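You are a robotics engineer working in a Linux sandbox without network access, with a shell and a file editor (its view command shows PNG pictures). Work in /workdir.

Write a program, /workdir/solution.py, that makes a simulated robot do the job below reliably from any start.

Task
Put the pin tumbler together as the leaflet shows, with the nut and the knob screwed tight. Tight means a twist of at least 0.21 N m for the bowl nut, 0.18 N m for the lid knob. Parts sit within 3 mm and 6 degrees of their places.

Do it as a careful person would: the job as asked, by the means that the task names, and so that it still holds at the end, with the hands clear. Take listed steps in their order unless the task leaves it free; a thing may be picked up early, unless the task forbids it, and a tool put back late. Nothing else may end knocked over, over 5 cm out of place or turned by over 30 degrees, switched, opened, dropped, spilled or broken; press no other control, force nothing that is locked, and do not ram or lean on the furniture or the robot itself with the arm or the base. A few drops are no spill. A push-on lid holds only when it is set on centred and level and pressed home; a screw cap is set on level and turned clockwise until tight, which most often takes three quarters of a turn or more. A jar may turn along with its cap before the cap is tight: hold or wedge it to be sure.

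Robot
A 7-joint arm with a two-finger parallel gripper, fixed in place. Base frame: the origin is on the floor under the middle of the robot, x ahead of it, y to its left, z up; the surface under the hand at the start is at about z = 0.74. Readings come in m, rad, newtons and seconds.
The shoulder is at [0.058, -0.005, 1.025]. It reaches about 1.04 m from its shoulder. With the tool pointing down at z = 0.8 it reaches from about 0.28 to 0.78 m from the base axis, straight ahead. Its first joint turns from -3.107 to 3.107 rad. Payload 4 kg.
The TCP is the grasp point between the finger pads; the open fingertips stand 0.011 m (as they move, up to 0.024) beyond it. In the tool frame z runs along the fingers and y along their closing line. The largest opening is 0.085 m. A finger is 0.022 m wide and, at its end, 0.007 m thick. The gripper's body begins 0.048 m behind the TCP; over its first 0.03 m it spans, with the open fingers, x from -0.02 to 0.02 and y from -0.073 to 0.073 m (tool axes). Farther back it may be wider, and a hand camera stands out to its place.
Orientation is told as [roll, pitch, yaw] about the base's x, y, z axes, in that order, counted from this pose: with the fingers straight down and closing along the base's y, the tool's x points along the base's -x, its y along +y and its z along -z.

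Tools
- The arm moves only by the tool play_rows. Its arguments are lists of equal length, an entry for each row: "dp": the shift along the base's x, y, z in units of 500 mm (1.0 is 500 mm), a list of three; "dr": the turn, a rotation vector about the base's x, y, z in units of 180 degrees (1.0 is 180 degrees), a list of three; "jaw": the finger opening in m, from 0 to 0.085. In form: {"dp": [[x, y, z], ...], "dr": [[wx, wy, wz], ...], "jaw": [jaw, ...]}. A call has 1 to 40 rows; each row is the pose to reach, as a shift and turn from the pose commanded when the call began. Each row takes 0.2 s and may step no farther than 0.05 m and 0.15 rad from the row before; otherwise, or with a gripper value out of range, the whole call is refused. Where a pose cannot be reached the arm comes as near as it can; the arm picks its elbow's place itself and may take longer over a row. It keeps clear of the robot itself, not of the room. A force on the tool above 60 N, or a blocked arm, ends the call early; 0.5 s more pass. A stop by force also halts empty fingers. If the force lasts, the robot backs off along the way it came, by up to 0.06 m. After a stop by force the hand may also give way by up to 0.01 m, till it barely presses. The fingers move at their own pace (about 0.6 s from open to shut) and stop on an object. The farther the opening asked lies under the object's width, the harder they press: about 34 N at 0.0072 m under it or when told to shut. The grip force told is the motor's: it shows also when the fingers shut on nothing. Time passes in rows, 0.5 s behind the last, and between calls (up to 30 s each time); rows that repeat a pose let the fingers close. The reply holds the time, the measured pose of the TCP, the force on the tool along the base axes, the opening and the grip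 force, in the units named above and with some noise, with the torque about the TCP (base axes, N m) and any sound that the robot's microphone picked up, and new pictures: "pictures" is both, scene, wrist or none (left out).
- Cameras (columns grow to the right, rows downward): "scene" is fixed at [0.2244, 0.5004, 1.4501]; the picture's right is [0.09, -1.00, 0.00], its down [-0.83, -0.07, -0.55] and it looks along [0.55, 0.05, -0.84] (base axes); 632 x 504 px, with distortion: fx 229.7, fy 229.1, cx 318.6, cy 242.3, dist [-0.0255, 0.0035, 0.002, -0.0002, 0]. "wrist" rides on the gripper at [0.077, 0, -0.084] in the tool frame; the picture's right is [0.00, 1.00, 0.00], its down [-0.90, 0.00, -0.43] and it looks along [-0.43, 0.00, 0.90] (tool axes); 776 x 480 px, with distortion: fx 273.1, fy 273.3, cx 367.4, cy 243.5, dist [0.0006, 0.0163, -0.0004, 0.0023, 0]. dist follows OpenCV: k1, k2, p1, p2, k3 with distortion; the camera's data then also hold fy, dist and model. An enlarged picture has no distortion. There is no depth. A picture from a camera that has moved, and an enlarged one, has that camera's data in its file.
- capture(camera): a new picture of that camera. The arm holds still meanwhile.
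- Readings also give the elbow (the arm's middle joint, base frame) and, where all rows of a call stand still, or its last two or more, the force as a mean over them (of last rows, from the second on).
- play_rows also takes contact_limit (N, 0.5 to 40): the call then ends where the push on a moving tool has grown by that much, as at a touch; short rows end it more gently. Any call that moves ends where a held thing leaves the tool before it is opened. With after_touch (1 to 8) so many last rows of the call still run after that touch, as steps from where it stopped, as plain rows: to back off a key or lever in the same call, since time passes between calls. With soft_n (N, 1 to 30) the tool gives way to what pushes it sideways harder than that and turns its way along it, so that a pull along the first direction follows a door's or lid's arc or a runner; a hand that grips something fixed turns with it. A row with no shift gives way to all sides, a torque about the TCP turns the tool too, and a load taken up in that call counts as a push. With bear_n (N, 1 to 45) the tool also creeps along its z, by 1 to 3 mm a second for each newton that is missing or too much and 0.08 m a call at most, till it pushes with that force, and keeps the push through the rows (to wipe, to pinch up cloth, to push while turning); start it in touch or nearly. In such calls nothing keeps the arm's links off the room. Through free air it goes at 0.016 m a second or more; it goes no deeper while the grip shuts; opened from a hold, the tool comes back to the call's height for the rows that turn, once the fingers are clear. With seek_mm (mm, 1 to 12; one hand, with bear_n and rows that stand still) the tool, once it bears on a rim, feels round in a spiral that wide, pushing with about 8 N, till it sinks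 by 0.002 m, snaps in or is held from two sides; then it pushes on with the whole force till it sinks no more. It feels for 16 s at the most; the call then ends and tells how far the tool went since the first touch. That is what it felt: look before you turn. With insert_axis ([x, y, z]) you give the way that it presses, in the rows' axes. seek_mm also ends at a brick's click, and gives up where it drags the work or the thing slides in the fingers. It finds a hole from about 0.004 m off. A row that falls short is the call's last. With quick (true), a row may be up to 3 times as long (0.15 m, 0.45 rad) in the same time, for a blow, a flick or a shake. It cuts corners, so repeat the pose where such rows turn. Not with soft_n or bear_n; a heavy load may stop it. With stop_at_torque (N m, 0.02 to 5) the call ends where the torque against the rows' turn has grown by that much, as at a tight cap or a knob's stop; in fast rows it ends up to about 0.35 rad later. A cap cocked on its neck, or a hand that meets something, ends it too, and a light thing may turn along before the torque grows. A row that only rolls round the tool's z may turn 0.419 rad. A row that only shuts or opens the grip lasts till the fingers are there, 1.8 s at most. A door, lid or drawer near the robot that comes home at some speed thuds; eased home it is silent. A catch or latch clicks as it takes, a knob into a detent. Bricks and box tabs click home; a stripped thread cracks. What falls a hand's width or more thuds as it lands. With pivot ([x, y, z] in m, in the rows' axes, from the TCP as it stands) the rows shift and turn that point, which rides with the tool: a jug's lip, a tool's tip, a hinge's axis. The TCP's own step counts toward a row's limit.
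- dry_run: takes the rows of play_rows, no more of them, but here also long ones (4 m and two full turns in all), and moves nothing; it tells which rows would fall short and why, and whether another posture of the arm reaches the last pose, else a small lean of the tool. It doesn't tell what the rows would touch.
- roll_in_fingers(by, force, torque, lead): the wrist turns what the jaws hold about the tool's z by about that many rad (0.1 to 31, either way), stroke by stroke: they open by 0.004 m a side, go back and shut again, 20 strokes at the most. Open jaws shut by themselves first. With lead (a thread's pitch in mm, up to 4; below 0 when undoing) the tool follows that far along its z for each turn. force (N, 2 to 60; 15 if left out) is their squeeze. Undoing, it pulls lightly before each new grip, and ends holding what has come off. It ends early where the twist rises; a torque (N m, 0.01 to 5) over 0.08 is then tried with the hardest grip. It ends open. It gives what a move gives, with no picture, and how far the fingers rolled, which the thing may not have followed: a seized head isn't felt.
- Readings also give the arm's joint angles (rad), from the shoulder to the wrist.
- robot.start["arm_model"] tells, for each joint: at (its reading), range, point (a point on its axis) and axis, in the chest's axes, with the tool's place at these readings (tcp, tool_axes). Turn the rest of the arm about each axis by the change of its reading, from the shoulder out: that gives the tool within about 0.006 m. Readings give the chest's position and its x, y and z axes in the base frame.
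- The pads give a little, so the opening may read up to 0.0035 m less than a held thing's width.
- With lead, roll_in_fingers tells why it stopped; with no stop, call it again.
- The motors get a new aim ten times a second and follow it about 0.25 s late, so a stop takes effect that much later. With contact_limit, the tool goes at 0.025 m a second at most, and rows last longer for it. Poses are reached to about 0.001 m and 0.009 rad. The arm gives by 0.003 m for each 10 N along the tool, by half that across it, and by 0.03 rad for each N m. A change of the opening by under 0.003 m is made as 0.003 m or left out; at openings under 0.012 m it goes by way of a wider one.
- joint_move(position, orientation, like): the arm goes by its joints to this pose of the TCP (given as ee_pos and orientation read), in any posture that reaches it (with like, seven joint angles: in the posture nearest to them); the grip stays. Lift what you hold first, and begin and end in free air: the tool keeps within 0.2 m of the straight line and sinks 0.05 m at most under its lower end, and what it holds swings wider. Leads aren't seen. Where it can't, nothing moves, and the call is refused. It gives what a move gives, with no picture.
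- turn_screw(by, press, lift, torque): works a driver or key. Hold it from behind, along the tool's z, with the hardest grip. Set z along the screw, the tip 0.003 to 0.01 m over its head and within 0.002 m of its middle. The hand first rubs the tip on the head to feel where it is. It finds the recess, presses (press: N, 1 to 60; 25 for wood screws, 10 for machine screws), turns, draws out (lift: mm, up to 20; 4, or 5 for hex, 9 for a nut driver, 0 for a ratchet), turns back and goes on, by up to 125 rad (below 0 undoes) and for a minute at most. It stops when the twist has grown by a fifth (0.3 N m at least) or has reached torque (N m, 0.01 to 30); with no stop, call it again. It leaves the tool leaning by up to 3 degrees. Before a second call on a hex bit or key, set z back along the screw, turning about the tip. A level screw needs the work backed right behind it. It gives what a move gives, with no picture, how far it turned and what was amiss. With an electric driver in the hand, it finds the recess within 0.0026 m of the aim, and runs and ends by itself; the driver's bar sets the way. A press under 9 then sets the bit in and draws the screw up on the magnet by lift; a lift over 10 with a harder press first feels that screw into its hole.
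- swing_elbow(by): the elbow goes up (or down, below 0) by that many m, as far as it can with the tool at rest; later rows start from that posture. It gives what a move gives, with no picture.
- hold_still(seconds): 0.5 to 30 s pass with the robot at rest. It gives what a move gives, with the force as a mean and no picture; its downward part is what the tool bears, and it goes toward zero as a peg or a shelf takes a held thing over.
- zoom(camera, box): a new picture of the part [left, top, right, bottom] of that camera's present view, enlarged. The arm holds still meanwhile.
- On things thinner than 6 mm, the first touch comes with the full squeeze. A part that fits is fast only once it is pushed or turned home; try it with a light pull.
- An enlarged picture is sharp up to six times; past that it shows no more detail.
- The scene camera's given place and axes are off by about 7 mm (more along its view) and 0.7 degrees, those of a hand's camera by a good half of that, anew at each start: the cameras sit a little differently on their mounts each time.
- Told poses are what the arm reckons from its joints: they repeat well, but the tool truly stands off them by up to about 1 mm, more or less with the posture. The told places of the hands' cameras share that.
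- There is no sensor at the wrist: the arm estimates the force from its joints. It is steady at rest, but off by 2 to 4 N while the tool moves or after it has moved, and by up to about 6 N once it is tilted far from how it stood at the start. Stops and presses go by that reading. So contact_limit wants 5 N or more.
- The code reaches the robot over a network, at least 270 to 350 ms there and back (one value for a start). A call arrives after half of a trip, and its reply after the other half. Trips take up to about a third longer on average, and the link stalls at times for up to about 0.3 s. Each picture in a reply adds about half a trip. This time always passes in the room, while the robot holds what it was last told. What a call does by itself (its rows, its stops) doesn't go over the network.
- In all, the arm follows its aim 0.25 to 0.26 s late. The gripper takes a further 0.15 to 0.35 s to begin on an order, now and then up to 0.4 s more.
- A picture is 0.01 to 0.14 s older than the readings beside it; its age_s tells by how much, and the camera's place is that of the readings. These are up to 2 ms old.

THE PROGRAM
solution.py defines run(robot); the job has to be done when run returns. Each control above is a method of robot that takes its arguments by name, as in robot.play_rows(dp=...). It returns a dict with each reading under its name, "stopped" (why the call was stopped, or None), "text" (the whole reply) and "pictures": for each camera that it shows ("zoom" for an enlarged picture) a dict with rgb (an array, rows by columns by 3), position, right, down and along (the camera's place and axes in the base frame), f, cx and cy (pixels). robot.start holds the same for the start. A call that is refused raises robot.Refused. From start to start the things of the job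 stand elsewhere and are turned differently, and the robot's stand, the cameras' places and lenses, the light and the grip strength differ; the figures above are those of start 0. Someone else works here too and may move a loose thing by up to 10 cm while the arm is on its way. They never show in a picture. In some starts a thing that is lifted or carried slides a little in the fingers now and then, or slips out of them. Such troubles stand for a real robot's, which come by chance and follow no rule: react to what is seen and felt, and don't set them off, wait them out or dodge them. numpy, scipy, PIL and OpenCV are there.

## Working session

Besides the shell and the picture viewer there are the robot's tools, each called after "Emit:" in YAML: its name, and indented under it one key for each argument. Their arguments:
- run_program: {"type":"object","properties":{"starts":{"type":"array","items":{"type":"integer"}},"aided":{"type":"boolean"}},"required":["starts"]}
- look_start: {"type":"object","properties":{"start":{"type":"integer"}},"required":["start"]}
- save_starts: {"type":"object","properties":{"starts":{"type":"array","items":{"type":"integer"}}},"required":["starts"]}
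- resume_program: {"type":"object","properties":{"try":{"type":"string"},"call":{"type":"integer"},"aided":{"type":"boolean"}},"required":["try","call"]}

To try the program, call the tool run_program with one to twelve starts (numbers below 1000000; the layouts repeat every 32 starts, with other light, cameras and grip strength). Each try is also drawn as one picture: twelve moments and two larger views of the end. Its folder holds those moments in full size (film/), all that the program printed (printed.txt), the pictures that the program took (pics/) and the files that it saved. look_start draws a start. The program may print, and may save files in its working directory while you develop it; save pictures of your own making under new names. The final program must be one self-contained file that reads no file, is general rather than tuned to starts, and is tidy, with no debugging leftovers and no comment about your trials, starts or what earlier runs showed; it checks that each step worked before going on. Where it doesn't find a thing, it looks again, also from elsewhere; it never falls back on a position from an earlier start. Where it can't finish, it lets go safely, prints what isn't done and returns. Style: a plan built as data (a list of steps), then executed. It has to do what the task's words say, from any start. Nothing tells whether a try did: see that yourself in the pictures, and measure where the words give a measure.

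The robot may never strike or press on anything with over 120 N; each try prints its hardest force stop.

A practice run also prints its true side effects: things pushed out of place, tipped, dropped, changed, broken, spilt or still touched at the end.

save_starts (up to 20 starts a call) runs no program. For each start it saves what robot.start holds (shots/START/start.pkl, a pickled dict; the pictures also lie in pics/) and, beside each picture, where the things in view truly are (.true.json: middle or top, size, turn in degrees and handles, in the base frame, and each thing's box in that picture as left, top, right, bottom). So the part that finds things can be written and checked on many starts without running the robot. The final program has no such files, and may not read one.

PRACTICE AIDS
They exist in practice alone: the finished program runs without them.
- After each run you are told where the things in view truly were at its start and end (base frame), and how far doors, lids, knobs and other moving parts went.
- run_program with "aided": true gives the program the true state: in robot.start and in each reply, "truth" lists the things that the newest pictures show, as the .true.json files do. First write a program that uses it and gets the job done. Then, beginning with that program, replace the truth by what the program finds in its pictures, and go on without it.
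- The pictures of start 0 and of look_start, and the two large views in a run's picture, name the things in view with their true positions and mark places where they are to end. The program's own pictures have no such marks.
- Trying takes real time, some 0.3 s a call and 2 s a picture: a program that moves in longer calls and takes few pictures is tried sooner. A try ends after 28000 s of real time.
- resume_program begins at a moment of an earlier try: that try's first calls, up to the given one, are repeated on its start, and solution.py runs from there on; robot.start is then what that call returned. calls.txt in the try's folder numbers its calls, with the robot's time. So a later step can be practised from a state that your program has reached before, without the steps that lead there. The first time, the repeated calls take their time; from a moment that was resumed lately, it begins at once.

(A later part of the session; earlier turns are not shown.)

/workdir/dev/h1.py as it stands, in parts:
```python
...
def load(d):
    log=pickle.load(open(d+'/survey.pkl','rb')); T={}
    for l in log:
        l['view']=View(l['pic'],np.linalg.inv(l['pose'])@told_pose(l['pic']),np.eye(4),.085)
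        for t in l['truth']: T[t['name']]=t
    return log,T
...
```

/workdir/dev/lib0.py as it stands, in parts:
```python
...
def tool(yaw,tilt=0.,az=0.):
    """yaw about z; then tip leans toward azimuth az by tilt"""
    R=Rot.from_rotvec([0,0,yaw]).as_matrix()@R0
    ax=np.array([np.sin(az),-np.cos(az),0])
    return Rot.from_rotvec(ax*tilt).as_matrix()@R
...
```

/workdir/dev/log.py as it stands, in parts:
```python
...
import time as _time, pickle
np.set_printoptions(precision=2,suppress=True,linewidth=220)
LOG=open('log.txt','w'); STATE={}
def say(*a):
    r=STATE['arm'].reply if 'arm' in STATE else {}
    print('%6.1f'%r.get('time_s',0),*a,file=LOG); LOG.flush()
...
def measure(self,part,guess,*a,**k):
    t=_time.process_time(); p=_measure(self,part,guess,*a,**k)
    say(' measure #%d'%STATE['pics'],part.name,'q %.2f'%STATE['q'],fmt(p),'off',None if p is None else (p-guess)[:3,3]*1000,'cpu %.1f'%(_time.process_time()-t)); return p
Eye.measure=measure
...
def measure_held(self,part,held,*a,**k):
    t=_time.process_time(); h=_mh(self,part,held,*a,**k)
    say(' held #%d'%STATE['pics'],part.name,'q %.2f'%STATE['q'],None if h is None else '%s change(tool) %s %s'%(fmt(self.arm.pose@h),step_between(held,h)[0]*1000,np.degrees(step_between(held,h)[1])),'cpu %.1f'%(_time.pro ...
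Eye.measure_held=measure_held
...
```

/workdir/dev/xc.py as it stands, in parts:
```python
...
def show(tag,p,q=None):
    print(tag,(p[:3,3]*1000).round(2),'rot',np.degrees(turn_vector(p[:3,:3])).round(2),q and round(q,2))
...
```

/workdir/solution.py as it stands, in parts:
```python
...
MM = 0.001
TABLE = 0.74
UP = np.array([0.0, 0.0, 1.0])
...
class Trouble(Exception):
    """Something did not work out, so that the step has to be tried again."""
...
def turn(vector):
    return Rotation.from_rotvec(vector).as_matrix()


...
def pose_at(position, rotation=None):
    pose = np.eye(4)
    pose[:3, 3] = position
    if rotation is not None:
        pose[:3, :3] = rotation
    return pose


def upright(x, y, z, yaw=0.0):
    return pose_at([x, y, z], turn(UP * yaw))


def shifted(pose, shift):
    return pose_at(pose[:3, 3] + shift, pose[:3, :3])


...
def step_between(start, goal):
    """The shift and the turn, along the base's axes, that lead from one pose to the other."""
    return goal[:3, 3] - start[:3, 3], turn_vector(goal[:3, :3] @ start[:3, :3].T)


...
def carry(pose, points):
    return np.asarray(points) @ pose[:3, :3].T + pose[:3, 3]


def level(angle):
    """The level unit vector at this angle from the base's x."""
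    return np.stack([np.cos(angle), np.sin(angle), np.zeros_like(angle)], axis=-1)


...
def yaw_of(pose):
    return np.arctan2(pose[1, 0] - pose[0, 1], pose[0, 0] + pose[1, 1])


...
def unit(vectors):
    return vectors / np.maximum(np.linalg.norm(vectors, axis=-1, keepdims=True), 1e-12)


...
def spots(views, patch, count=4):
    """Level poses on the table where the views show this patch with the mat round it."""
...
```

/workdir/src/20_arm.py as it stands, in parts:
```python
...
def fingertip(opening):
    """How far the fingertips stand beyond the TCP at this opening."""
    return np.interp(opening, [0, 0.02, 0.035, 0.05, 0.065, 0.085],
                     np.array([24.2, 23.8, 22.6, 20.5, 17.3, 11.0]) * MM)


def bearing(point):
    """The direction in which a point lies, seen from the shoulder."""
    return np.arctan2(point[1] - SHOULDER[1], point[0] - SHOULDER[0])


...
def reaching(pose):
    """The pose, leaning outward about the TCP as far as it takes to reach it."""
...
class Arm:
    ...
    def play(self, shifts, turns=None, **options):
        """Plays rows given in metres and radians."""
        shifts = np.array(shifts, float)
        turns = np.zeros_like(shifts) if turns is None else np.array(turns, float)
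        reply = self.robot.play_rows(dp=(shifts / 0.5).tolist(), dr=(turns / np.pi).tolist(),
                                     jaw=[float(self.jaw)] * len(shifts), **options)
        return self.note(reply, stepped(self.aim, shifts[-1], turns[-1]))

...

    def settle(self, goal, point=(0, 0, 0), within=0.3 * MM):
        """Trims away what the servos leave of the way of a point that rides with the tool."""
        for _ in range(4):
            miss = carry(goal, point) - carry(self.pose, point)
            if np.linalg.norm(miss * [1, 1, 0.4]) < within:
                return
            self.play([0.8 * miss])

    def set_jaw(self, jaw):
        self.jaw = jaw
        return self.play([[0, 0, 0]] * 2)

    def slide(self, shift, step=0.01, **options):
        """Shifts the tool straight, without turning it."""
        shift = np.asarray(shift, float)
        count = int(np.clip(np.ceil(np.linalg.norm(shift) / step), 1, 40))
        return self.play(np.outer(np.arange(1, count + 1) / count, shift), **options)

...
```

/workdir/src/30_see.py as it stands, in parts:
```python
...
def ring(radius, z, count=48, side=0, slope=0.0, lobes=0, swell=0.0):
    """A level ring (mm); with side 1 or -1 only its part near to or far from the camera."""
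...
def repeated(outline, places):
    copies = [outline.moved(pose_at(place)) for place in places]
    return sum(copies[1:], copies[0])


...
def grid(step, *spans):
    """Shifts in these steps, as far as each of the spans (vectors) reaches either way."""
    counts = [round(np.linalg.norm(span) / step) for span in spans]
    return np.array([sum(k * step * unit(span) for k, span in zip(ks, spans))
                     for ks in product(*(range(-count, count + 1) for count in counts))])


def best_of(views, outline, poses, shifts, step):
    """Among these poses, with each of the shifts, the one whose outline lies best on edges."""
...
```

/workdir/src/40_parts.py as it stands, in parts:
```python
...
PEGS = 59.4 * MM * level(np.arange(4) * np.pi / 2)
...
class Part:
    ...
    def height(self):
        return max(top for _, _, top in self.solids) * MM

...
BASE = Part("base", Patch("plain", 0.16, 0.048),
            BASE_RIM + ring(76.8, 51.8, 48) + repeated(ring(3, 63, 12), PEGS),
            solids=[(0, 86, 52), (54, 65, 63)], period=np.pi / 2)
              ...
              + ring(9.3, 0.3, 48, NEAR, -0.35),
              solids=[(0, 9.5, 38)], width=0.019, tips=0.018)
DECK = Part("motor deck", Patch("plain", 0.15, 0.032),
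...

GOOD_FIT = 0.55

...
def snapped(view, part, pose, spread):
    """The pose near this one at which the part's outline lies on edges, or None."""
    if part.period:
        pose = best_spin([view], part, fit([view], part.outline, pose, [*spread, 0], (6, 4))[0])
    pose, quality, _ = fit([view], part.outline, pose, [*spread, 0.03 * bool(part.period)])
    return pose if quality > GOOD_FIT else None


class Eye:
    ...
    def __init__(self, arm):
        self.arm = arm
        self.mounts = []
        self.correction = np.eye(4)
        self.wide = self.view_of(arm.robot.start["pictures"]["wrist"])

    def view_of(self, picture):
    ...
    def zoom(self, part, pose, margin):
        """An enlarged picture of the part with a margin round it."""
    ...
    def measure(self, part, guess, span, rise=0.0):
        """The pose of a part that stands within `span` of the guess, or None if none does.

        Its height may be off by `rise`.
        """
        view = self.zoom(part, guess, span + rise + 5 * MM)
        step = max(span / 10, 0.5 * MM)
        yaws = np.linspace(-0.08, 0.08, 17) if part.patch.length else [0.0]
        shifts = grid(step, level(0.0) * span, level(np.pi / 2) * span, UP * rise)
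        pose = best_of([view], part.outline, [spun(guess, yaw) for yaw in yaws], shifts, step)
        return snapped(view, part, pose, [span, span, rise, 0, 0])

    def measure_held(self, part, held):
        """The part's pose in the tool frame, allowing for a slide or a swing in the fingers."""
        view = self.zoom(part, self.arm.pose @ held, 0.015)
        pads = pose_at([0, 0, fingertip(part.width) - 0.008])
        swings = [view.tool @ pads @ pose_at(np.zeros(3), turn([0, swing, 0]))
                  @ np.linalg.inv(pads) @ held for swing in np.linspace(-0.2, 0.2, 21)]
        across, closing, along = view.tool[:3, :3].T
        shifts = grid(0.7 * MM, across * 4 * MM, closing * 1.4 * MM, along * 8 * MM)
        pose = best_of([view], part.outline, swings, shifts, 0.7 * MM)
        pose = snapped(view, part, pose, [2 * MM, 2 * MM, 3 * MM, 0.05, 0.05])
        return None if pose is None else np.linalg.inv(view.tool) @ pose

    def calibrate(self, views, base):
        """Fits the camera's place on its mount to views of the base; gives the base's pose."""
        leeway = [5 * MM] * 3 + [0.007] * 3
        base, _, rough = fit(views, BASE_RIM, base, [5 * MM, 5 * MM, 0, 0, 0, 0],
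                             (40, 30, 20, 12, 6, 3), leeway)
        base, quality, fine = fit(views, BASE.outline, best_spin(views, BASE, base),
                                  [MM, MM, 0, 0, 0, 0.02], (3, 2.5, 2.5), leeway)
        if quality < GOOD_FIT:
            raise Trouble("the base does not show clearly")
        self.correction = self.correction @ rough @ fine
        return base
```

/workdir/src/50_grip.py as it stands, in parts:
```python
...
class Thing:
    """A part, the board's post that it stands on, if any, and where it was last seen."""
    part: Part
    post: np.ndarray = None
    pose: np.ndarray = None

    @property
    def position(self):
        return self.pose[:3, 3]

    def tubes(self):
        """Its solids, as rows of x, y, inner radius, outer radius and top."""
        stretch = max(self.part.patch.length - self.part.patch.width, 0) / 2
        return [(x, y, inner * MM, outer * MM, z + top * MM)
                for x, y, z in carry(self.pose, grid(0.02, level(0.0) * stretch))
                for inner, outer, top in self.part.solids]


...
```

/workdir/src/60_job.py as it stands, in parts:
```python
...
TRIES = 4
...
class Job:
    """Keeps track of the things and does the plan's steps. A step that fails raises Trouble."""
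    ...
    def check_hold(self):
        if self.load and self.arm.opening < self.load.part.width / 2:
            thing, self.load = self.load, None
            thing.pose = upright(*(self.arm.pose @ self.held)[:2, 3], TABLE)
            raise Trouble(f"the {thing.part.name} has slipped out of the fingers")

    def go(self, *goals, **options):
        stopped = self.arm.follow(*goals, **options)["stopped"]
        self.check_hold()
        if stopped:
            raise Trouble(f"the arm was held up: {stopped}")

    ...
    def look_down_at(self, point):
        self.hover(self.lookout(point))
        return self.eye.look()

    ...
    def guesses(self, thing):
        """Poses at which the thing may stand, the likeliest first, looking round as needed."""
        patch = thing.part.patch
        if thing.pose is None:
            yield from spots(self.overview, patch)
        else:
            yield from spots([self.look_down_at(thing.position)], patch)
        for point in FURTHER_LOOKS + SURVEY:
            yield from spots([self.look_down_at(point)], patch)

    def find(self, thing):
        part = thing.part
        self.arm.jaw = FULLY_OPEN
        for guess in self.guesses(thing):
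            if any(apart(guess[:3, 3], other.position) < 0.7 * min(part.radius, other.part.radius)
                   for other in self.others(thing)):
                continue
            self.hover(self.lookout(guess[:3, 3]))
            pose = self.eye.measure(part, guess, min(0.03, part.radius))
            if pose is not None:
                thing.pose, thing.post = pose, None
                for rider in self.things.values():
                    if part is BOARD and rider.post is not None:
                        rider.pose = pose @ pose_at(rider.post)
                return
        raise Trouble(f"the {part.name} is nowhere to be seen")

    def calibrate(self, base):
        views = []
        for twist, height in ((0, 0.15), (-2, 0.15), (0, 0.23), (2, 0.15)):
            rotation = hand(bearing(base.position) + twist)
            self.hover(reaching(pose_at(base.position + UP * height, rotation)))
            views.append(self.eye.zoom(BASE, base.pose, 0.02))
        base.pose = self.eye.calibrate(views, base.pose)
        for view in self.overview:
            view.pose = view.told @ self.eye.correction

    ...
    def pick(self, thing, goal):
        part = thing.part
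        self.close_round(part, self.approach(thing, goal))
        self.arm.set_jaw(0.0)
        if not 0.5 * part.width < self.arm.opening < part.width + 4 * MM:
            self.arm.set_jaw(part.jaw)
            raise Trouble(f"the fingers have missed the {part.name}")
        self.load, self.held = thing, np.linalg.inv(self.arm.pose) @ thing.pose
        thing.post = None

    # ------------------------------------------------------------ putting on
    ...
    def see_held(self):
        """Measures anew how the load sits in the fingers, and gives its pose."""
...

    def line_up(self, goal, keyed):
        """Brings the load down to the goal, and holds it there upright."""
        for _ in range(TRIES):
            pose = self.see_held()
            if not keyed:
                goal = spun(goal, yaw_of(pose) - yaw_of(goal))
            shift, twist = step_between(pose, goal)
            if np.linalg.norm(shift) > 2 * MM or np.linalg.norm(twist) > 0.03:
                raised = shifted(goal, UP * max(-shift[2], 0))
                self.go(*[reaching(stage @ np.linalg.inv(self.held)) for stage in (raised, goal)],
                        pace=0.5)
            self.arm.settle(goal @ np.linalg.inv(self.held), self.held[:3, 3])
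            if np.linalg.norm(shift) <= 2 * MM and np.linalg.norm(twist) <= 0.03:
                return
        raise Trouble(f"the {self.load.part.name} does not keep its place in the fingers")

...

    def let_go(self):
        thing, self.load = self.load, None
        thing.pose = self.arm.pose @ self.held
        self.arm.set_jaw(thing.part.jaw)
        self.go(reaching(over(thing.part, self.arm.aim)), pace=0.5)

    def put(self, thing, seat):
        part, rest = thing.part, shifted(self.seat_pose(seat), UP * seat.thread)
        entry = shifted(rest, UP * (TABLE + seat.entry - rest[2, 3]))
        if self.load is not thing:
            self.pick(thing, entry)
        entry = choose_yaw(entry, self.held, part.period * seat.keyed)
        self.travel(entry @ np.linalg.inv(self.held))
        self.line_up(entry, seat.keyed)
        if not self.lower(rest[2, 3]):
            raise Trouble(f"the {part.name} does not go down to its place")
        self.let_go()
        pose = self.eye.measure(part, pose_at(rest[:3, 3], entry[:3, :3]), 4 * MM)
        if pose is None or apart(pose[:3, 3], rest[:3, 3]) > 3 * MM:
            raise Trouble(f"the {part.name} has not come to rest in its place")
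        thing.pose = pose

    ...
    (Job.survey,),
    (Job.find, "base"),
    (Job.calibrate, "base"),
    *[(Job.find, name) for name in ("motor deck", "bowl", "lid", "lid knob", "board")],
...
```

View /workdir/pics/a.png

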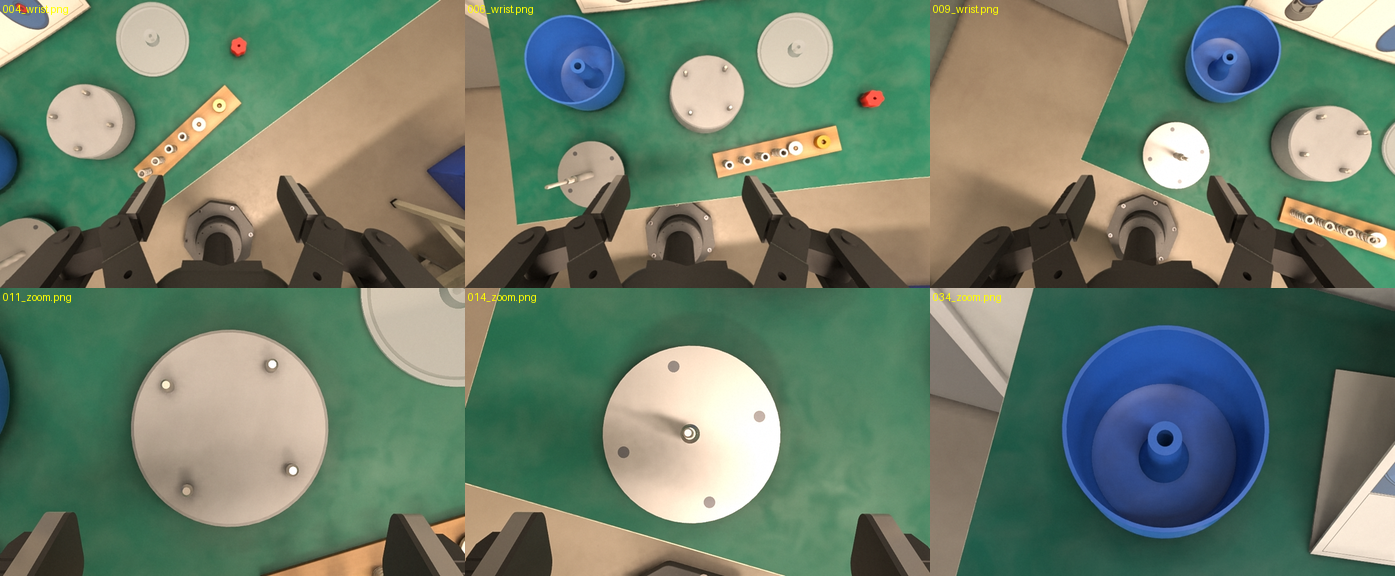

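```bash
cd /workdir && python3 - <<'E'
p='src/40_parts.py'; s=open(p).read()
s=s.replace("repeated(ring(3, 63, 12), PEGS)","repeated(ring(3, 63, 20), PEGS)")
s=s.replace("width=0.019, tips=0.018)","width=0.019, tips=0.009)")
s=s.replace("GOOD_FIT = 0.55","GOOD_FIT = 0.65")
s=s.replace('''        self.correction = np.eye(4)
        self.wide''','''        self.correction = np.eye(4)
        self.doubt = 8 * MM
        self.wide''')
s=s.replace('''        self.correction = self.correction @ rough @ fine
''','''        self.correction = self.correction @ rough @ fine
        self.doubt = 0.0
''')
a=s.index('    def measure_held'); b=s.index('    def calibrate')
s=s[:a]+'''    def measure_held(self, part, held):
        """The part's pose in the tool frame after a slide in the fingers, or None.

        A large part may have swung as well; on a small one a slight swing does not show.
        """
        view = self.zoom(part, self.arm.pose @ held, 0.015)
        large = part.radius > 0.05
        pads = pose_at([0, 0, fingertip(part.width) - 0.012])
        poses = [view.tool @ pads @ pose_at(np.zeros(3), turn([0, swing, 0]))
                 @ np.linalg.inv(pads) @ held for swing in grid(0.02, [0.2 * large])[:, 0]]
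        shifts = grid(0.5 * MM, view.tool[:3, 0] * 3 * MM * large, UP * 0.012)
        pose = best_of([view], part.outline, poses, shifts, 0.5 * MM)
        spread = np.array([2 * MM, 2 * MM, 3 * MM, 0.05, 0.05]) * [large, large, 1, large, large]
        pose = snapped(view, part, pose, spread)
        return None if pose is None else np.linalg.inv(view.tool) @ pose

'''+s[b:]
s=s.replace('''        return snapped(view, part, pose, [span, span, rise, 0, 0])
''','''        pose = snapped(view, part, pose, [span, span, rise, 0, 0])
        return None if pose is None or abs(pose[2, 3] - guess[2, 3]) > rise + 2 * MM else pose
''')
open(p,'w').write(s)

p='src/30_see.py'; s=open(p).read()
s=s.replace("sum(k * step * unit(span) for","sum(k * step * unit(np.asarray(span)) for")
open(p,'w').write(s)

p='src/20_arm.py'; s=open(p).read()
a=s.index('    def settle'); b=s.index('    def set_jaw')
s=s[:a]+'''    def settle(self, goal, point=(0, 0, 0), within=0.45 * MM):
        """Trims away the level miss that the servos leave at a point riding with the tool."""
        for _ in range(3):
            miss = (carry(goal, point) - carry(self.pose, point)) * [1, 1, 0]
            if np.linalg.norm(miss) < within:
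                return
            self.play([0.8 * miss])

'''+s[b:]
open(p,'w').write(s)

p='src/50_grip.py'; s=open(p).read()
s=s.replace('''    """A part, the board's post that it stands on, if any, and where it was last seen."""
    part: Part
    post: np.ndarray = None
    pose: np.ndarray = None
''','''    """A part, the board's post that it stands on, if any, and its pose or where it was lost."""
    part: Part
    post: np.ndarray = None
    pose: np.ndarray = None
    lost_at: np.ndarray = None

    def lose(self, position):
        self.pose, self.lost_at = None, position
''')
open(p,'w').write(s)

p='src/60_job.py'; s=open(p).read()
s=s.replace('''            thing.pose = upright(*(self.arm.pose @ self.held)[:2, 3], TABLE)
''','''            thing.lose((self.arm.pose @ self.held)[:3, 3])
''')
s=s.replace('''        if thing.pose is None:
            yield from spots(self.overview, patch)
        else:
            yield from spots([self.look_down_at(thing.position)], patch)
''','''        if thing.pose is not None:
            thing.lose(thing.position)
        if thing.lost_at is None:
            yield from spots(self.overview, patch)
        else:
            yield from spots([self.look_down_at(thing.lost_at)], patch)
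''')
s=s.replace('''            pose = self.eye.measure(part, guess, min(0.03, part.radius))
            if pose is not None:
                thing.pose, thing.post = pose, None
''','''            pose = self.eye.measure(part, guess, min(0.03, part.radius), self.eye.doubt)
            if pose is not None:
                thing.pose, thing.post = upright(*pose[:2, 3], TABLE, yaw_of(pose)), None
''')
s=s.replace('''        views = []
        for twist, height''','''        self.find(base)
        views = []
        for twist, height''')
s=s.replace('''    (Job.find, "base"),
''','')
s=s.replace('''        part = thing.part
        for attempt in range(TRIES):
''','''        part = thing.part
        if thing.pose is None:
            self.find(thing)
        for attempt in range(TRIES):
''')
s=s.replace('''        self.load, self.held = thing, np.linalg.inv(self.arm.pose) @ thing.pose
        thing.post = None
''','''        pose = self.eye.measure(part, thing.pose, 3 * MM)
        thing.pose, thing.post = thing.pose if pose is None else pose, None
        self.load, self.held = thing, np.linalg.inv(self.arm.pose) @ thing.pose
''')
a=s.index('    def line_up'); b=s.index('    def let_go')
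s=s[:a]+'''    def line_up(self, goal):
        """Brings the load to the goal and holds it there, whatever it does in the fingers."""
        for _ in range(TRIES):
            shift, twist = step_between(self.see_held(), goal)
            if np.linalg.norm(shift) < 2 * MM and np.linalg.norm(twist) < 0.02:
                return self.arm.settle(goal @ np.linalg.inv(self.held), self.held[:3, 3])
            stages = (shifted(goal, UP * max(-shift[2], 0)), goal)
            self.go(*[reaching(stage @ np.linalg.inv(self.held)) for stage in stages], pace=0.5)
        raise Trouble(f"the {self.load.part.name} does not keep its place in the fingers")

    def lower(self, height, push):
        """Lowers the load till it bears; tells whether it has come down to this height."""
        gap = (self.arm.pose @ self.held)[2, 3] - height
        for _ in range(TRIES):
            self.arm.slide(-UP * (gap + 4 * MM), 4 * MM, contact_limit=push + self.load.part.weight)
            self.check_hold()
            gap, before = self.see_held()[2, 3] - height, gap
            if gap < 2.5 * MM or gap > before - 2 * MM:
                break
        return gap < 2.5 * MM

    def thread_on(self, entry, height):
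        """Lowers the load over its peg or rod; where it sticks, tries a little to each side."""
        outward = level(bearing(entry[:3, 3]))
        aside = np.cross(UP, outward)
        for number, way in enumerate((0 * UP, outward, -outward, aside, -aside)):
            self.line_up(shifted(entry, way * 1.3 * MM))
            if self.lower(height, push=6 + number):
                return
            self.arm.slide(UP * (entry[2, 3] - (self.arm.pose @ self.held)[2, 3]))
        raise Trouble(f"the {self.load.part.name} does not go down to its place")

'''+s[b:]
s=s.replace('''        self.line_up(entry, seat.keyed)
        if not self.lower(rest[2, 3]):
            raise Trouble(f"the {part.name} does not go down to its place")
''','''        self.thread_on(entry, rest[2, 3])
''')
open(p,'w').write(s)

p='dev/log.py'; s=open(p).read()
s+='''
TRUE={'base':'tumbler base','board':'spring board','motor deck':'motor deck','bowl':'tumbler bowl','lid':'tumbler lid','lid knob':'lid knob','spring':'coil spring','washer':'thick washer','bowl nut':'bowl nut'}
SEEN={}
def truth_of(part,p):
    c=[t for t in STATE.get('truth',[]) if t['name']==TRUE[part.name]]
    if not c: return ''
    t=min(c,key=lambda t:np.linalg.norm(np.array(t['centre'])-p[:3,3]))
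    return 'TRUE %s foot %.0f yaw %.0f tilt %.0f'%((np.array(t['centre'][:2])*1000).round().astype(int),t['foot_top_z'][0]*1000,t['yaw'],t['tilt'])
class Spy:
    def __init__(s,r): s.r=r
    def __getattr__(s,n):
        f=getattr(s.r,n)
        if n not in('zoom','capture'): return f
        def g(**k):
            r=f(**k); STATE['truth']=r.get('truth',[])
            for t in STATE['truth']:
                if t['name']=='coil spring': continue
                o=SEEN.get(t['name'])
                if o is not None and np.linalg.norm(np.array(o['centre'])-t['centre'])>.004 and t['foot_top_z'][0]<.76: say('MOVED',t['name'],o['centre'],o['yaw'],'->',t['centre'],t['yaw'],'tilt',t['tilt'])
                SEEN[t['name']]=t
            return r
        return g
_run0=run
def run(robot): _run0(Spy(robot))
'''
s=s.replace("""(p-guess)[:3,3]*1000,'cpu %.1f'%(_time.process_time()-t))""","""(p-guess)[:3,3]*1000,truth_of(part,guess))""")
s=s.replace("""np.degrees(step_between(held,h)[1])),'cpu %.1f'%(_time.process_time()-t))""","""np.degrees(step_between(held,h)[1])),truth_of(part,self.arm.pose@held))""")
s=s.replace("precision=2,suppress","precision=1,suppress")
open(p,'w').write(s)
E
cat src/*.py dev/log.py > solution.py; cd /tmp && python3 -c "
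exec(open('/workdir/solution.py').read())
print(grid(.02,[0.2*True])[:,0].shape, grid(.02,[0.2*False])[:,0], grid(.0005,np.zeros(3),UP*.012).shape)"
```

```text
(21,) [0.] (49, 3)
```

Emit:
run_program:
  starts: [7,13,12,3,1,2,5,6]
  aided: true

```text
start 7: the program ran to its end; ended at 262 s after 163 calls; force stops 0; side effects: none; picture: runs/014_start7/film.png
truly, at the start (base frame, m): coil spring middle [0.545, 0.131, 0.767], turned -51.0 degrees; coil spring middle [0.57, 0.1, 0.767], turned -51.0 degrees; coil spring middle [0.595, 0.069, 0.767], turned -51.0 degrees; coil spring middle [0.621, 0.038, 0.767], turned -51.0 degrees; motor deck middle [0.315, 0.401, 0.815], turned -135.0 degrees; tumbler bowl middle [0.443, 0.555, 0.782], turned -45.0 degrees; thick washer middle [0.649, 0.003, 0.756], turned -51.0 degrees; tumbler lid middle [0.789, 0.188, 0.751], turned -162.0 degrees; bowl nut middle [0.69, -0.047, 0.753], turned -51.0 degrees; lid knob middle [0.917, 0.056, 0.75], turned 162.0 degrees; tumbler base middle [0.58, 0.339, 0.771], turned -45.0 degrees
truly, at the end (base frame, m): coil spring middle [0.64, 0.34, 0.809], turned 28.0 degrees; coil spring middle [0.58, 0.399, 0.809], turned 40.0 degrees; coil spring middle [0.521, 0.339, 0.809], turned 34.0 degrees; coil spring middle [0.58, 0.28, 0.809], turned 23.0 degrees; motor deck middle [0.58, 0.34, 0.875], turned -135.0 degrees; tumbler bowl middle [0.446, 0.553, 0.782], turned -46.0 degrees; thick washer middle [0.649, 0.003, 0.756], turned -51.0 degrees; tumbler lid middle [0.789, 0.188, 0.751], turned -162.0 degrees; bowl nut middle [0.69, -0.047, 0.753], turned -51.0 degrees; lid knob middle [0.917, 0.056, 0.75], turned 162.0 degrees; tumbler base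 middle [0.58, 0.339, 0.771], turned -45.0 degrees; leaflet middle [0.682, 0.617, 0.873], turned -49.0 degrees
put bowl: the fingers have missed the bowl
put bowl: the fingers have missed the bowl
put bowl: the fingers have missed the bowl
put bowl: the fingers have missed the bowl
Not done: put bowl, put washer, put nut, tighten nut, put lid, put lid knob, tighten lid knob, stand clear

start 13: the program ran to its end; ended at 136 s after 77 calls; force stops 0; side effects: vt spring1 is still touched; picture: runs/014_start13/film.png
truly, at the start (base frame, m): coil spring middle [0.534, 0.204, 0.767], turned -44.0 degrees; coil spring middle [0.563, 0.176, 0.767], turned -44.0 degrees; coil spring middle [0.592, 0.149, 0.767], turned -44.0 degrees; coil spring middle [0.621, 0.121, 0.767], turned -44.0 degrees; motor deck middle [0.327, 0.496, 0.815], turned 179.0 degrees; tumbler bowl middle [0.524, 0.796, 0.782], turned 64.0 degrees; thick washer middle [0.653, 0.09, 0.756], turned -44.0 degrees; tumbler lid middle [0.749, 0.263, 0.751], turned -11.0 degrees; bowl nut middle [0.7, 0.045, 0.753], turned -44.0 degrees; lid knob middle [0.824, 0.082, 0.75], turned -52.0 degrees; spring board middle [0.624, 0.118, 0.749], turned -44.0 degrees; tumbler base middle [0.58, 0.41, 0.771], turned -45.0 degrees
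truly, at the end (base frame, m): coil spring middle [0.639, 0.41, 0.809], turned 40.0 degrees; coil spring middle [0.58, 0.47, 0.868], turned 40.0 degrees; coil spring middle [0.592, 0.149, 0.767], turned -44.0 degrees; coil spring middle [0.621, 0.121, 0.767], turned -44.0 degrees; motor deck middle [0.327, 0.496, 0.815], turned 179.0 degrees; tumbler bowl middle [0.524, 0.796, 0.782], turned 64.0 degrees; thick washer middle [0.653, 0.09, 0.756], turned -44.0 degrees; tumbler lid middle [0.749, 0.263, 0.751], turned -11.0 degrees; bowl nut middle [0.7, 0.045, 0.753], turned -44.0 degrees; lid knob middle [0.824, 0.082, 0.75], turned -52.0 degrees; tumbler base middle [0.58, 0.41, 0.771], turned -45.0 degrees; leaflet middle [0.831, 0.582, 0.873], turned -38.0 degrees; spring board middle [0.624, 0.118, 0.749], turned -44.0 degrees
put spring 2: the spring is not in the fingers as it should be
put spring 2: the spring is not in the fingers as it should be
put spring 2: the spring is not in the fingers as it should be
put spring 2: the spring is not in the fingers as it should be
Not done: put spring 2, put spring 3, put spring 4, put motor deck, put bowl, put washer, put nut, tighten nut, put lid, put lid knob, tighten lid knob, stand clear

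start 12: the program ran to its end; ended at 731 s after 320 calls; force stops 0; side effects: vt knob is still touched; picture: runs/014_start12/film.png
truly, at the start (base frame, m): coil spring middle [0.52, 0.239, 0.767], turned -39.0 degrees; coil spring middle [0.551, 0.213, 0.767], turned -39.0 degrees; coil spring middle [0.582, 0.188, 0.767], turned -39.0 degrees; coil spring middle [0.613, 0.163, 0.767], turned -39.0 degrees; motor deck middle [0.311, 0.469, 0.815], turned 121.0 degrees; tumbler bowl middle [0.486, 0.62, 0.782], turned -86.0 degrees; thick washer middle [0.648, 0.135, 0.756], turned -39.0 degrees; tumbler lid middle [0.833, 0.276, 0.751], turned -52.0 degrees; bowl nut middle [0.699, 0.094, 0.753], turned -39.0 degrees; lid knob middle [0.843, 0.069, 0.75], turned 0.0 degrees; tumbler base middle [0.615, 0.375, 0.771], turned -45.0 degrees; spring board middle [0.617, 0.16, 0.749], turned -39.0 degrees
truly, at the end (base frame, m): coil spring middle [0.615, 0.435, 0.809], turned 45.0 degrees; coil spring middle [0.556, 0.375, 0.809], turned 15.0 degrees; motor deck middle [0.616, 0.376, 0.875], turned 135.0 degrees; tumbler bowl middle [0.615, 0.376, 0.874], turned -130.0 degrees; thick washer middle [0.615, 0.376, 0.896], turned 17.0 degrees; tumbler lid middle [0.616, 0.376, 0.921], turned -37.0 degrees; bowl nut middle [0.616, 0.376, 0.904], turned 3.0 degrees; lid knob middle [0.616, 0.376, 0.982], turned 17.0 degrees; tumbler base middle [0.615, 0.375, 0.771], turned -45.0 degrees; spring board middle [0.617, 0.16, 0.749], turned -39.0 degrees; leaflet middle [0.809, 0.651, 0.873], turned -46.0 degrees
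put motor deck: the motor deck has slipped out of the fingers
put bowl: the bowl has slipped out of the fingers
tighten nut: the bowl nut is no longer on the rod
tighten nut: the bowl nut is no longer on the rod
put lid knob: the lid knob is not in the fingers as it should be
put lid knob: the lid knob is not in the fingers as it should be
put lid knob: the lid knob is not in the fingers as it should be
put lid knob: the lid knob is not in the fingers as it should be
Not done: put lid knob, tighten lid knob, stand clear

start 3: the program ran to its end; ended at 591 s after 243 calls; force stops 0; side effects: none; picture: runs/014_start3/film.png
truly, at the start (base frame, m): coil spring middle [0.402, 0.229, 0.767], turned -44.0 degrees; coil spring middle [0.431, 0.201, 0.767], turned -44.0 degrees; coil spring middle [0.459, 0.174, 0.767], turned -44.0 degrees; coil spring middle [0.488, 0.146, 0.767], turned -44.0 degrees; motor deck middle [0.155, 0.52, 0.815], turned 36.0 degrees; tumbler bowl middle [0.347, 0.784, 0.782], turned -40.0 degrees; thick washer middle [0.52, 0.114, 0.756], turned -44.0 degrees; tumbler lid middle [0.642, 0.248, 0.751], turned 16.0 degrees; bowl nut middle [0.567, 0.069, 0.753], turned -44.0 degrees; lid knob middle [0.769, 0.094, 0.75], turned -85.0 degrees; tumbler base middle [0.438, 0.41, 0.771], turned -45.0 degrees
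truly, at the end (base frame, m): motor deck middle [0.438, 0.41, 0.875], turned 44.0 degrees; tumbler bowl middle [0.438, 0.411, 0.874], turned -54.0 degrees; thick washer middle [0.438, 0.411, 0.896], turned 61.0 degrees; tumbler lid middle [0.642, 0.248, 0.751], turned 16.0 degrees; bowl nut middle [0.438, 0.41, 0.904], turned 19.0 degrees; tumbler base middle [0.438, 0.41, 0.771], turned -45.0 degrees; leaflet middle [0.672, 0.582, 0.873], turned -49.0 degrees; spring board middle [0.491, 0.142, 0.749], turned -44.0 degrees
put motor deck: the motor deck has slipped out of the fingers
put nut: the bowl nut is not in the fingers as it should be
tighten nut: the bowl nut is no longer on the rod
tighten nut: row 1 steps farther than a row can; nothing moved
tighten nut: the bowl nut is no longer on the rod
tighten nut: the bowl nut is no longer on the rod
Not done: tighten nut, put lid, put lid knob, tighten lid knob, stand clear

start 1: the program ran to its end; ended at 681 s after 230 calls; force stops 0; side effects: none; picture: runs/014_start1/film.png
truly, at the start (base frame, m): coil spring middle [0.458, 0.219, 0.767], turned -49.0 degrees; coil spring middle [0.484, 0.188, 0.767], turned -49.0 degrees; coil spring middle [0.511, 0.158, 0.767], turned -49.0 degrees; coil spring middle [0.537, 0.128, 0.767], turned -49.0 degrees; motor deck middle [0.238, 0.517, 0.815], turned -24.0 degrees; tumbler bowl middle [0.316, 0.743, 0.782], turned -131.0 degrees; thick washer middle [0.566, 0.094, 0.756], turned -49.0 degrees; tumbler lid middle [0.689, 0.359, 0.751], turned -62.0 degrees; bowl nut middle [0.609, 0.045, 0.753], turned -49.0 degrees; lid knob middle [0.593, 0.183, 0.75], turned -115.0 degrees; spring board middle [0.54, 0.124, 0.749], turned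 -49.0 degrees
truly, at the end (base frame, m): coil spring middle [0.414, 0.446, 0.809], turned 51.0 degrees; motor deck middle [0.474, 0.445, 0.875], turned -46.0 degrees; tumbler bowl middle [0.474, 0.445, 0.874], turned 151.0 degrees; thick washer middle [0.474, 0.445, 0.896], turned 33.0 degrees; tumbler lid middle [0.689, 0.359, 0.751], turned -62.0 degrees; bowl nut middle [0.474, 0.445, 0.904], turned 25.0 degrees; lid knob middle [0.593, 0.183, 0.75], turned -115.0 degrees; tumbler base middle [0.474, 0.446, 0.771], turned -45.0 degrees; leaflet middle [0.695, 0.669, 0.873], turned -45.0 degrees; spring board middle [0.54, 0.124, 0.749], turned -49.0 degrees
tighten nut: the bowl nut is no longer on the rod
tighten nut: the bowl nut is no longer on the rod
tighten nut: the bowl nut is no longer on the rod
tighten nut: the bowl nut is no longer on the rod
Not done: tighten nut, put lid, put lid knob, tighten lid knob, stand clear

start 2: the program ran to its end; ended at 190 s after 118 calls; force stops 0; side effects: vt spring3 is still touched; picture: runs/014_start2/film.png
truly, at the start (base frame, m): coil spring middle [0.41, 0.18, 0.767], turned -42.0 degrees; coil spring middle [0.44, 0.153, 0.767], turned -42.0 degrees; coil spring middle [0.47, 0.127, 0.767], turned -42.0 degrees; coil spring middle [0.5, 0.1, 0.767], turned -42.0 degrees; motor deck middle [0.203, 0.481, 0.815], turned -155.0 degrees; tumbler bowl middle [0.303, 0.705, 0.782], turned 124.0 degrees; thick washer middle [0.534, 0.07, 0.756], turned -42.0 degrees; tumbler lid middle [0.687, 0.217, 0.751], turned -175.0 degrees; bowl nut middle [0.582, 0.027, 0.753], turned -42.0 degrees; lid knob middle [0.827, 0.065, 0.75], turned -79.0 degrees; spring board middle [0.504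, 0.097, 0.749], turned -42.0 degrees
truly, at the end (base frame, m): coil spring middle [0.534, 0.375, 0.809], turned 40.0 degrees; coil spring middle [0.474, 0.435, 0.809], turned 46.0 degrees; coil spring middle [0.415, 0.375, 0.809], turned 46.0 degrees; coil spring middle [0.474, 0.315, 0.825], turned 34.0 degrees; motor deck middle [0.203, 0.481, 0.815], turned -155.0 degrees; tumbler bowl middle [0.303, 0.705, 0.782], turned 124.0 degrees; thick washer middle [0.534, 0.07, 0.756], turned -42.0 degrees; tumbler lid middle [0.687, 0.217, 0.751], turned -175.0 degrees; bowl nut middle [0.582, 0.027, 0.753], turned -42.0 degrees; tumbler base middle [0.474, 0.375, 0.771], turned -45.0 degrees; spring board middle [0.504, 0.097, 0.749], turned -42.0 degrees; leaflet middle [0.7, 0.572, 0.873], turned -48.0 degrees
put spring 4: the spring is not in the fingers as it should be
put spring 4: the spring is not in the fingers as it should be
put spring 4: the spring is not in the fingers as it should be
put spring 4: the spring is not in the fingers as it should be
Not done: put spring 4, put motor deck, put bowl, put washer, put nut, tighten nut, put lid, put lid knob, tighten lid knob, stand clear

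start 5: the program ran to its end; ended at 634 s after 267 calls; force stops 0; side effects: vt knob is still touched; picture: runs/014_start5/film.png
truly, at the start (base frame, m): coil spring middle [0.452, 0.276, 0.767], turned -53.0 degrees; coil spring middle [0.476, 0.244, 0.767], turned -53.0 degrees; coil spring middle [0.5, 0.213, 0.767], turned -53.0 degrees; coil spring middle [0.525, 0.181, 0.767], turned -53.0 degrees; motor deck middle [0.259, 0.48, 0.815], turned 170.0 degrees; tumbler bowl middle [0.398, 0.766, 0.782], turned -4.0 degrees; thick washer middle [0.552, 0.145, 0.756], turned -53.0 degrees; tumbler lid middle [0.697, 0.274, 0.751], turned -125.0 degrees; bowl nut middle [0.591, 0.093, 0.753], turned -53.0 degrees; lid knob middle [0.718, 0.09, 0.75], turned 72.0 degrees; spring board middle [0.528, 0.177, 0.749], turned -53.0 degrees; tumbler base middle [0.509, 0.41, 0.771], turned -45.0 degrees
truly, at the end (base frame, m): coil spring middle [0.508, 0.351, 0.809], turned 41.0 degrees; motor deck middle [0.509, 0.41, 0.875], turned 135.0 degrees; tumbler bowl middle [0.509, 0.41, 0.874], turned -8.0 degrees; thick washer middle [0.509, 0.41, 0.896], turned 21.0 degrees; tumbler lid middle [0.509, 0.411, 0.921], turned -107.0 degrees; bowl nut middle [0.509, 0.41, 0.904], turned 10.0 degrees; lid knob middle [0.509, 0.411, 0.981], turned 114.0 degrees; tumbler base middle [0.509, 0.41, 0.771], turned -45.0 degrees; spring board middle [0.528, 0.177, 0.749], turned -53.0 degrees; leaflet middle [0.802, 0.552, 0.873], turned -39.0 degrees
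put lid: the lid has slipped out of the fingers
put lid knob: the lid knob is not in the fingers as it should be
put lid knob: the lid knob is not in the fingers as it should be
put lid knob: the lid knob is not in the fingers as it should be
put lid knob: the lid knob is not in the fingers as it should be
Not done: put lid knob, tighten lid knob, stand clear

start 6: the program ran to its end; ended at 281 s after 168 calls; force stops 0; side effects: none; picture: runs/014_start6/film.png
truly, at the start (base frame, m): coil spring middle [0.527, 0.202, 0.767], turned -46.0 degrees; coil spring middle [0.555, 0.174, 0.767], turned -46.0 degrees; coil spring middle [0.583, 0.145, 0.767], turned -46.0 degrees; coil spring middle [0.611, 0.117, 0.767], turned -46.0 degrees; motor deck middle [0.26, 0.462, 0.815], turned -115.0 degrees; tumbler bowl middle [0.388, 0.626, 0.782], turned -42.0 degrees; thick washer middle [0.643, 0.084, 0.756], turned -46.0 degrees; tumbler lid middle [0.734, 0.32, 0.751], turned 138.0 degrees; bowl nut middle [0.688, 0.038, 0.753], turned -46.0 degrees; lid knob middle [0.876, 0.18, 0.75], turned 107.0 degrees; tumbler base middle [0.544, 0.446, 0.771], turned -45.0 degrees
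truly, at the end (base frame, m): coil spring middle [0.604, 0.446, 0.809], turned 40.0 degrees; coil spring middle [0.544, 0.505, 0.809], turned 46.0 degrees; coil spring middle [0.485, 0.446, 0.809], turned 46.0 degrees; coil spring middle [0.544, 0.387, 0.809], turned 40.0 degrees; motor deck middle [0.544, 0.446, 0.875], turned -135.0 degrees; tumbler bowl middle [0.388, 0.62, 0.782], turned -39.0 degrees; thick washer middle [0.643, 0.084, 0.756], turned -46.0 degrees; tumbler lid middle [0.734, 0.32, 0.751], turned 138.0 degrees; bowl nut middle [0.688, 0.038, 0.753], turned -46.0 degrees; lid knob middle [0.876, 0.18, 0.75], turned 107.0 degrees; tumbler base middle [0.544, 0.446, 0.771], turned -45.0 degrees; leaflet middle [0.744, 0.698, 0.873], turned -46.0 degrees
put bowl: the fingers have missed the bowl
put bowl: the fingers have missed the bowl
put bowl: the fingers have missed the bowl
put bowl: the fingers have missed the bowl
Not done: put bowl, put washer, put nut, tighten nut, put lid, put lid knob, tighten lid knob, stand clear
```

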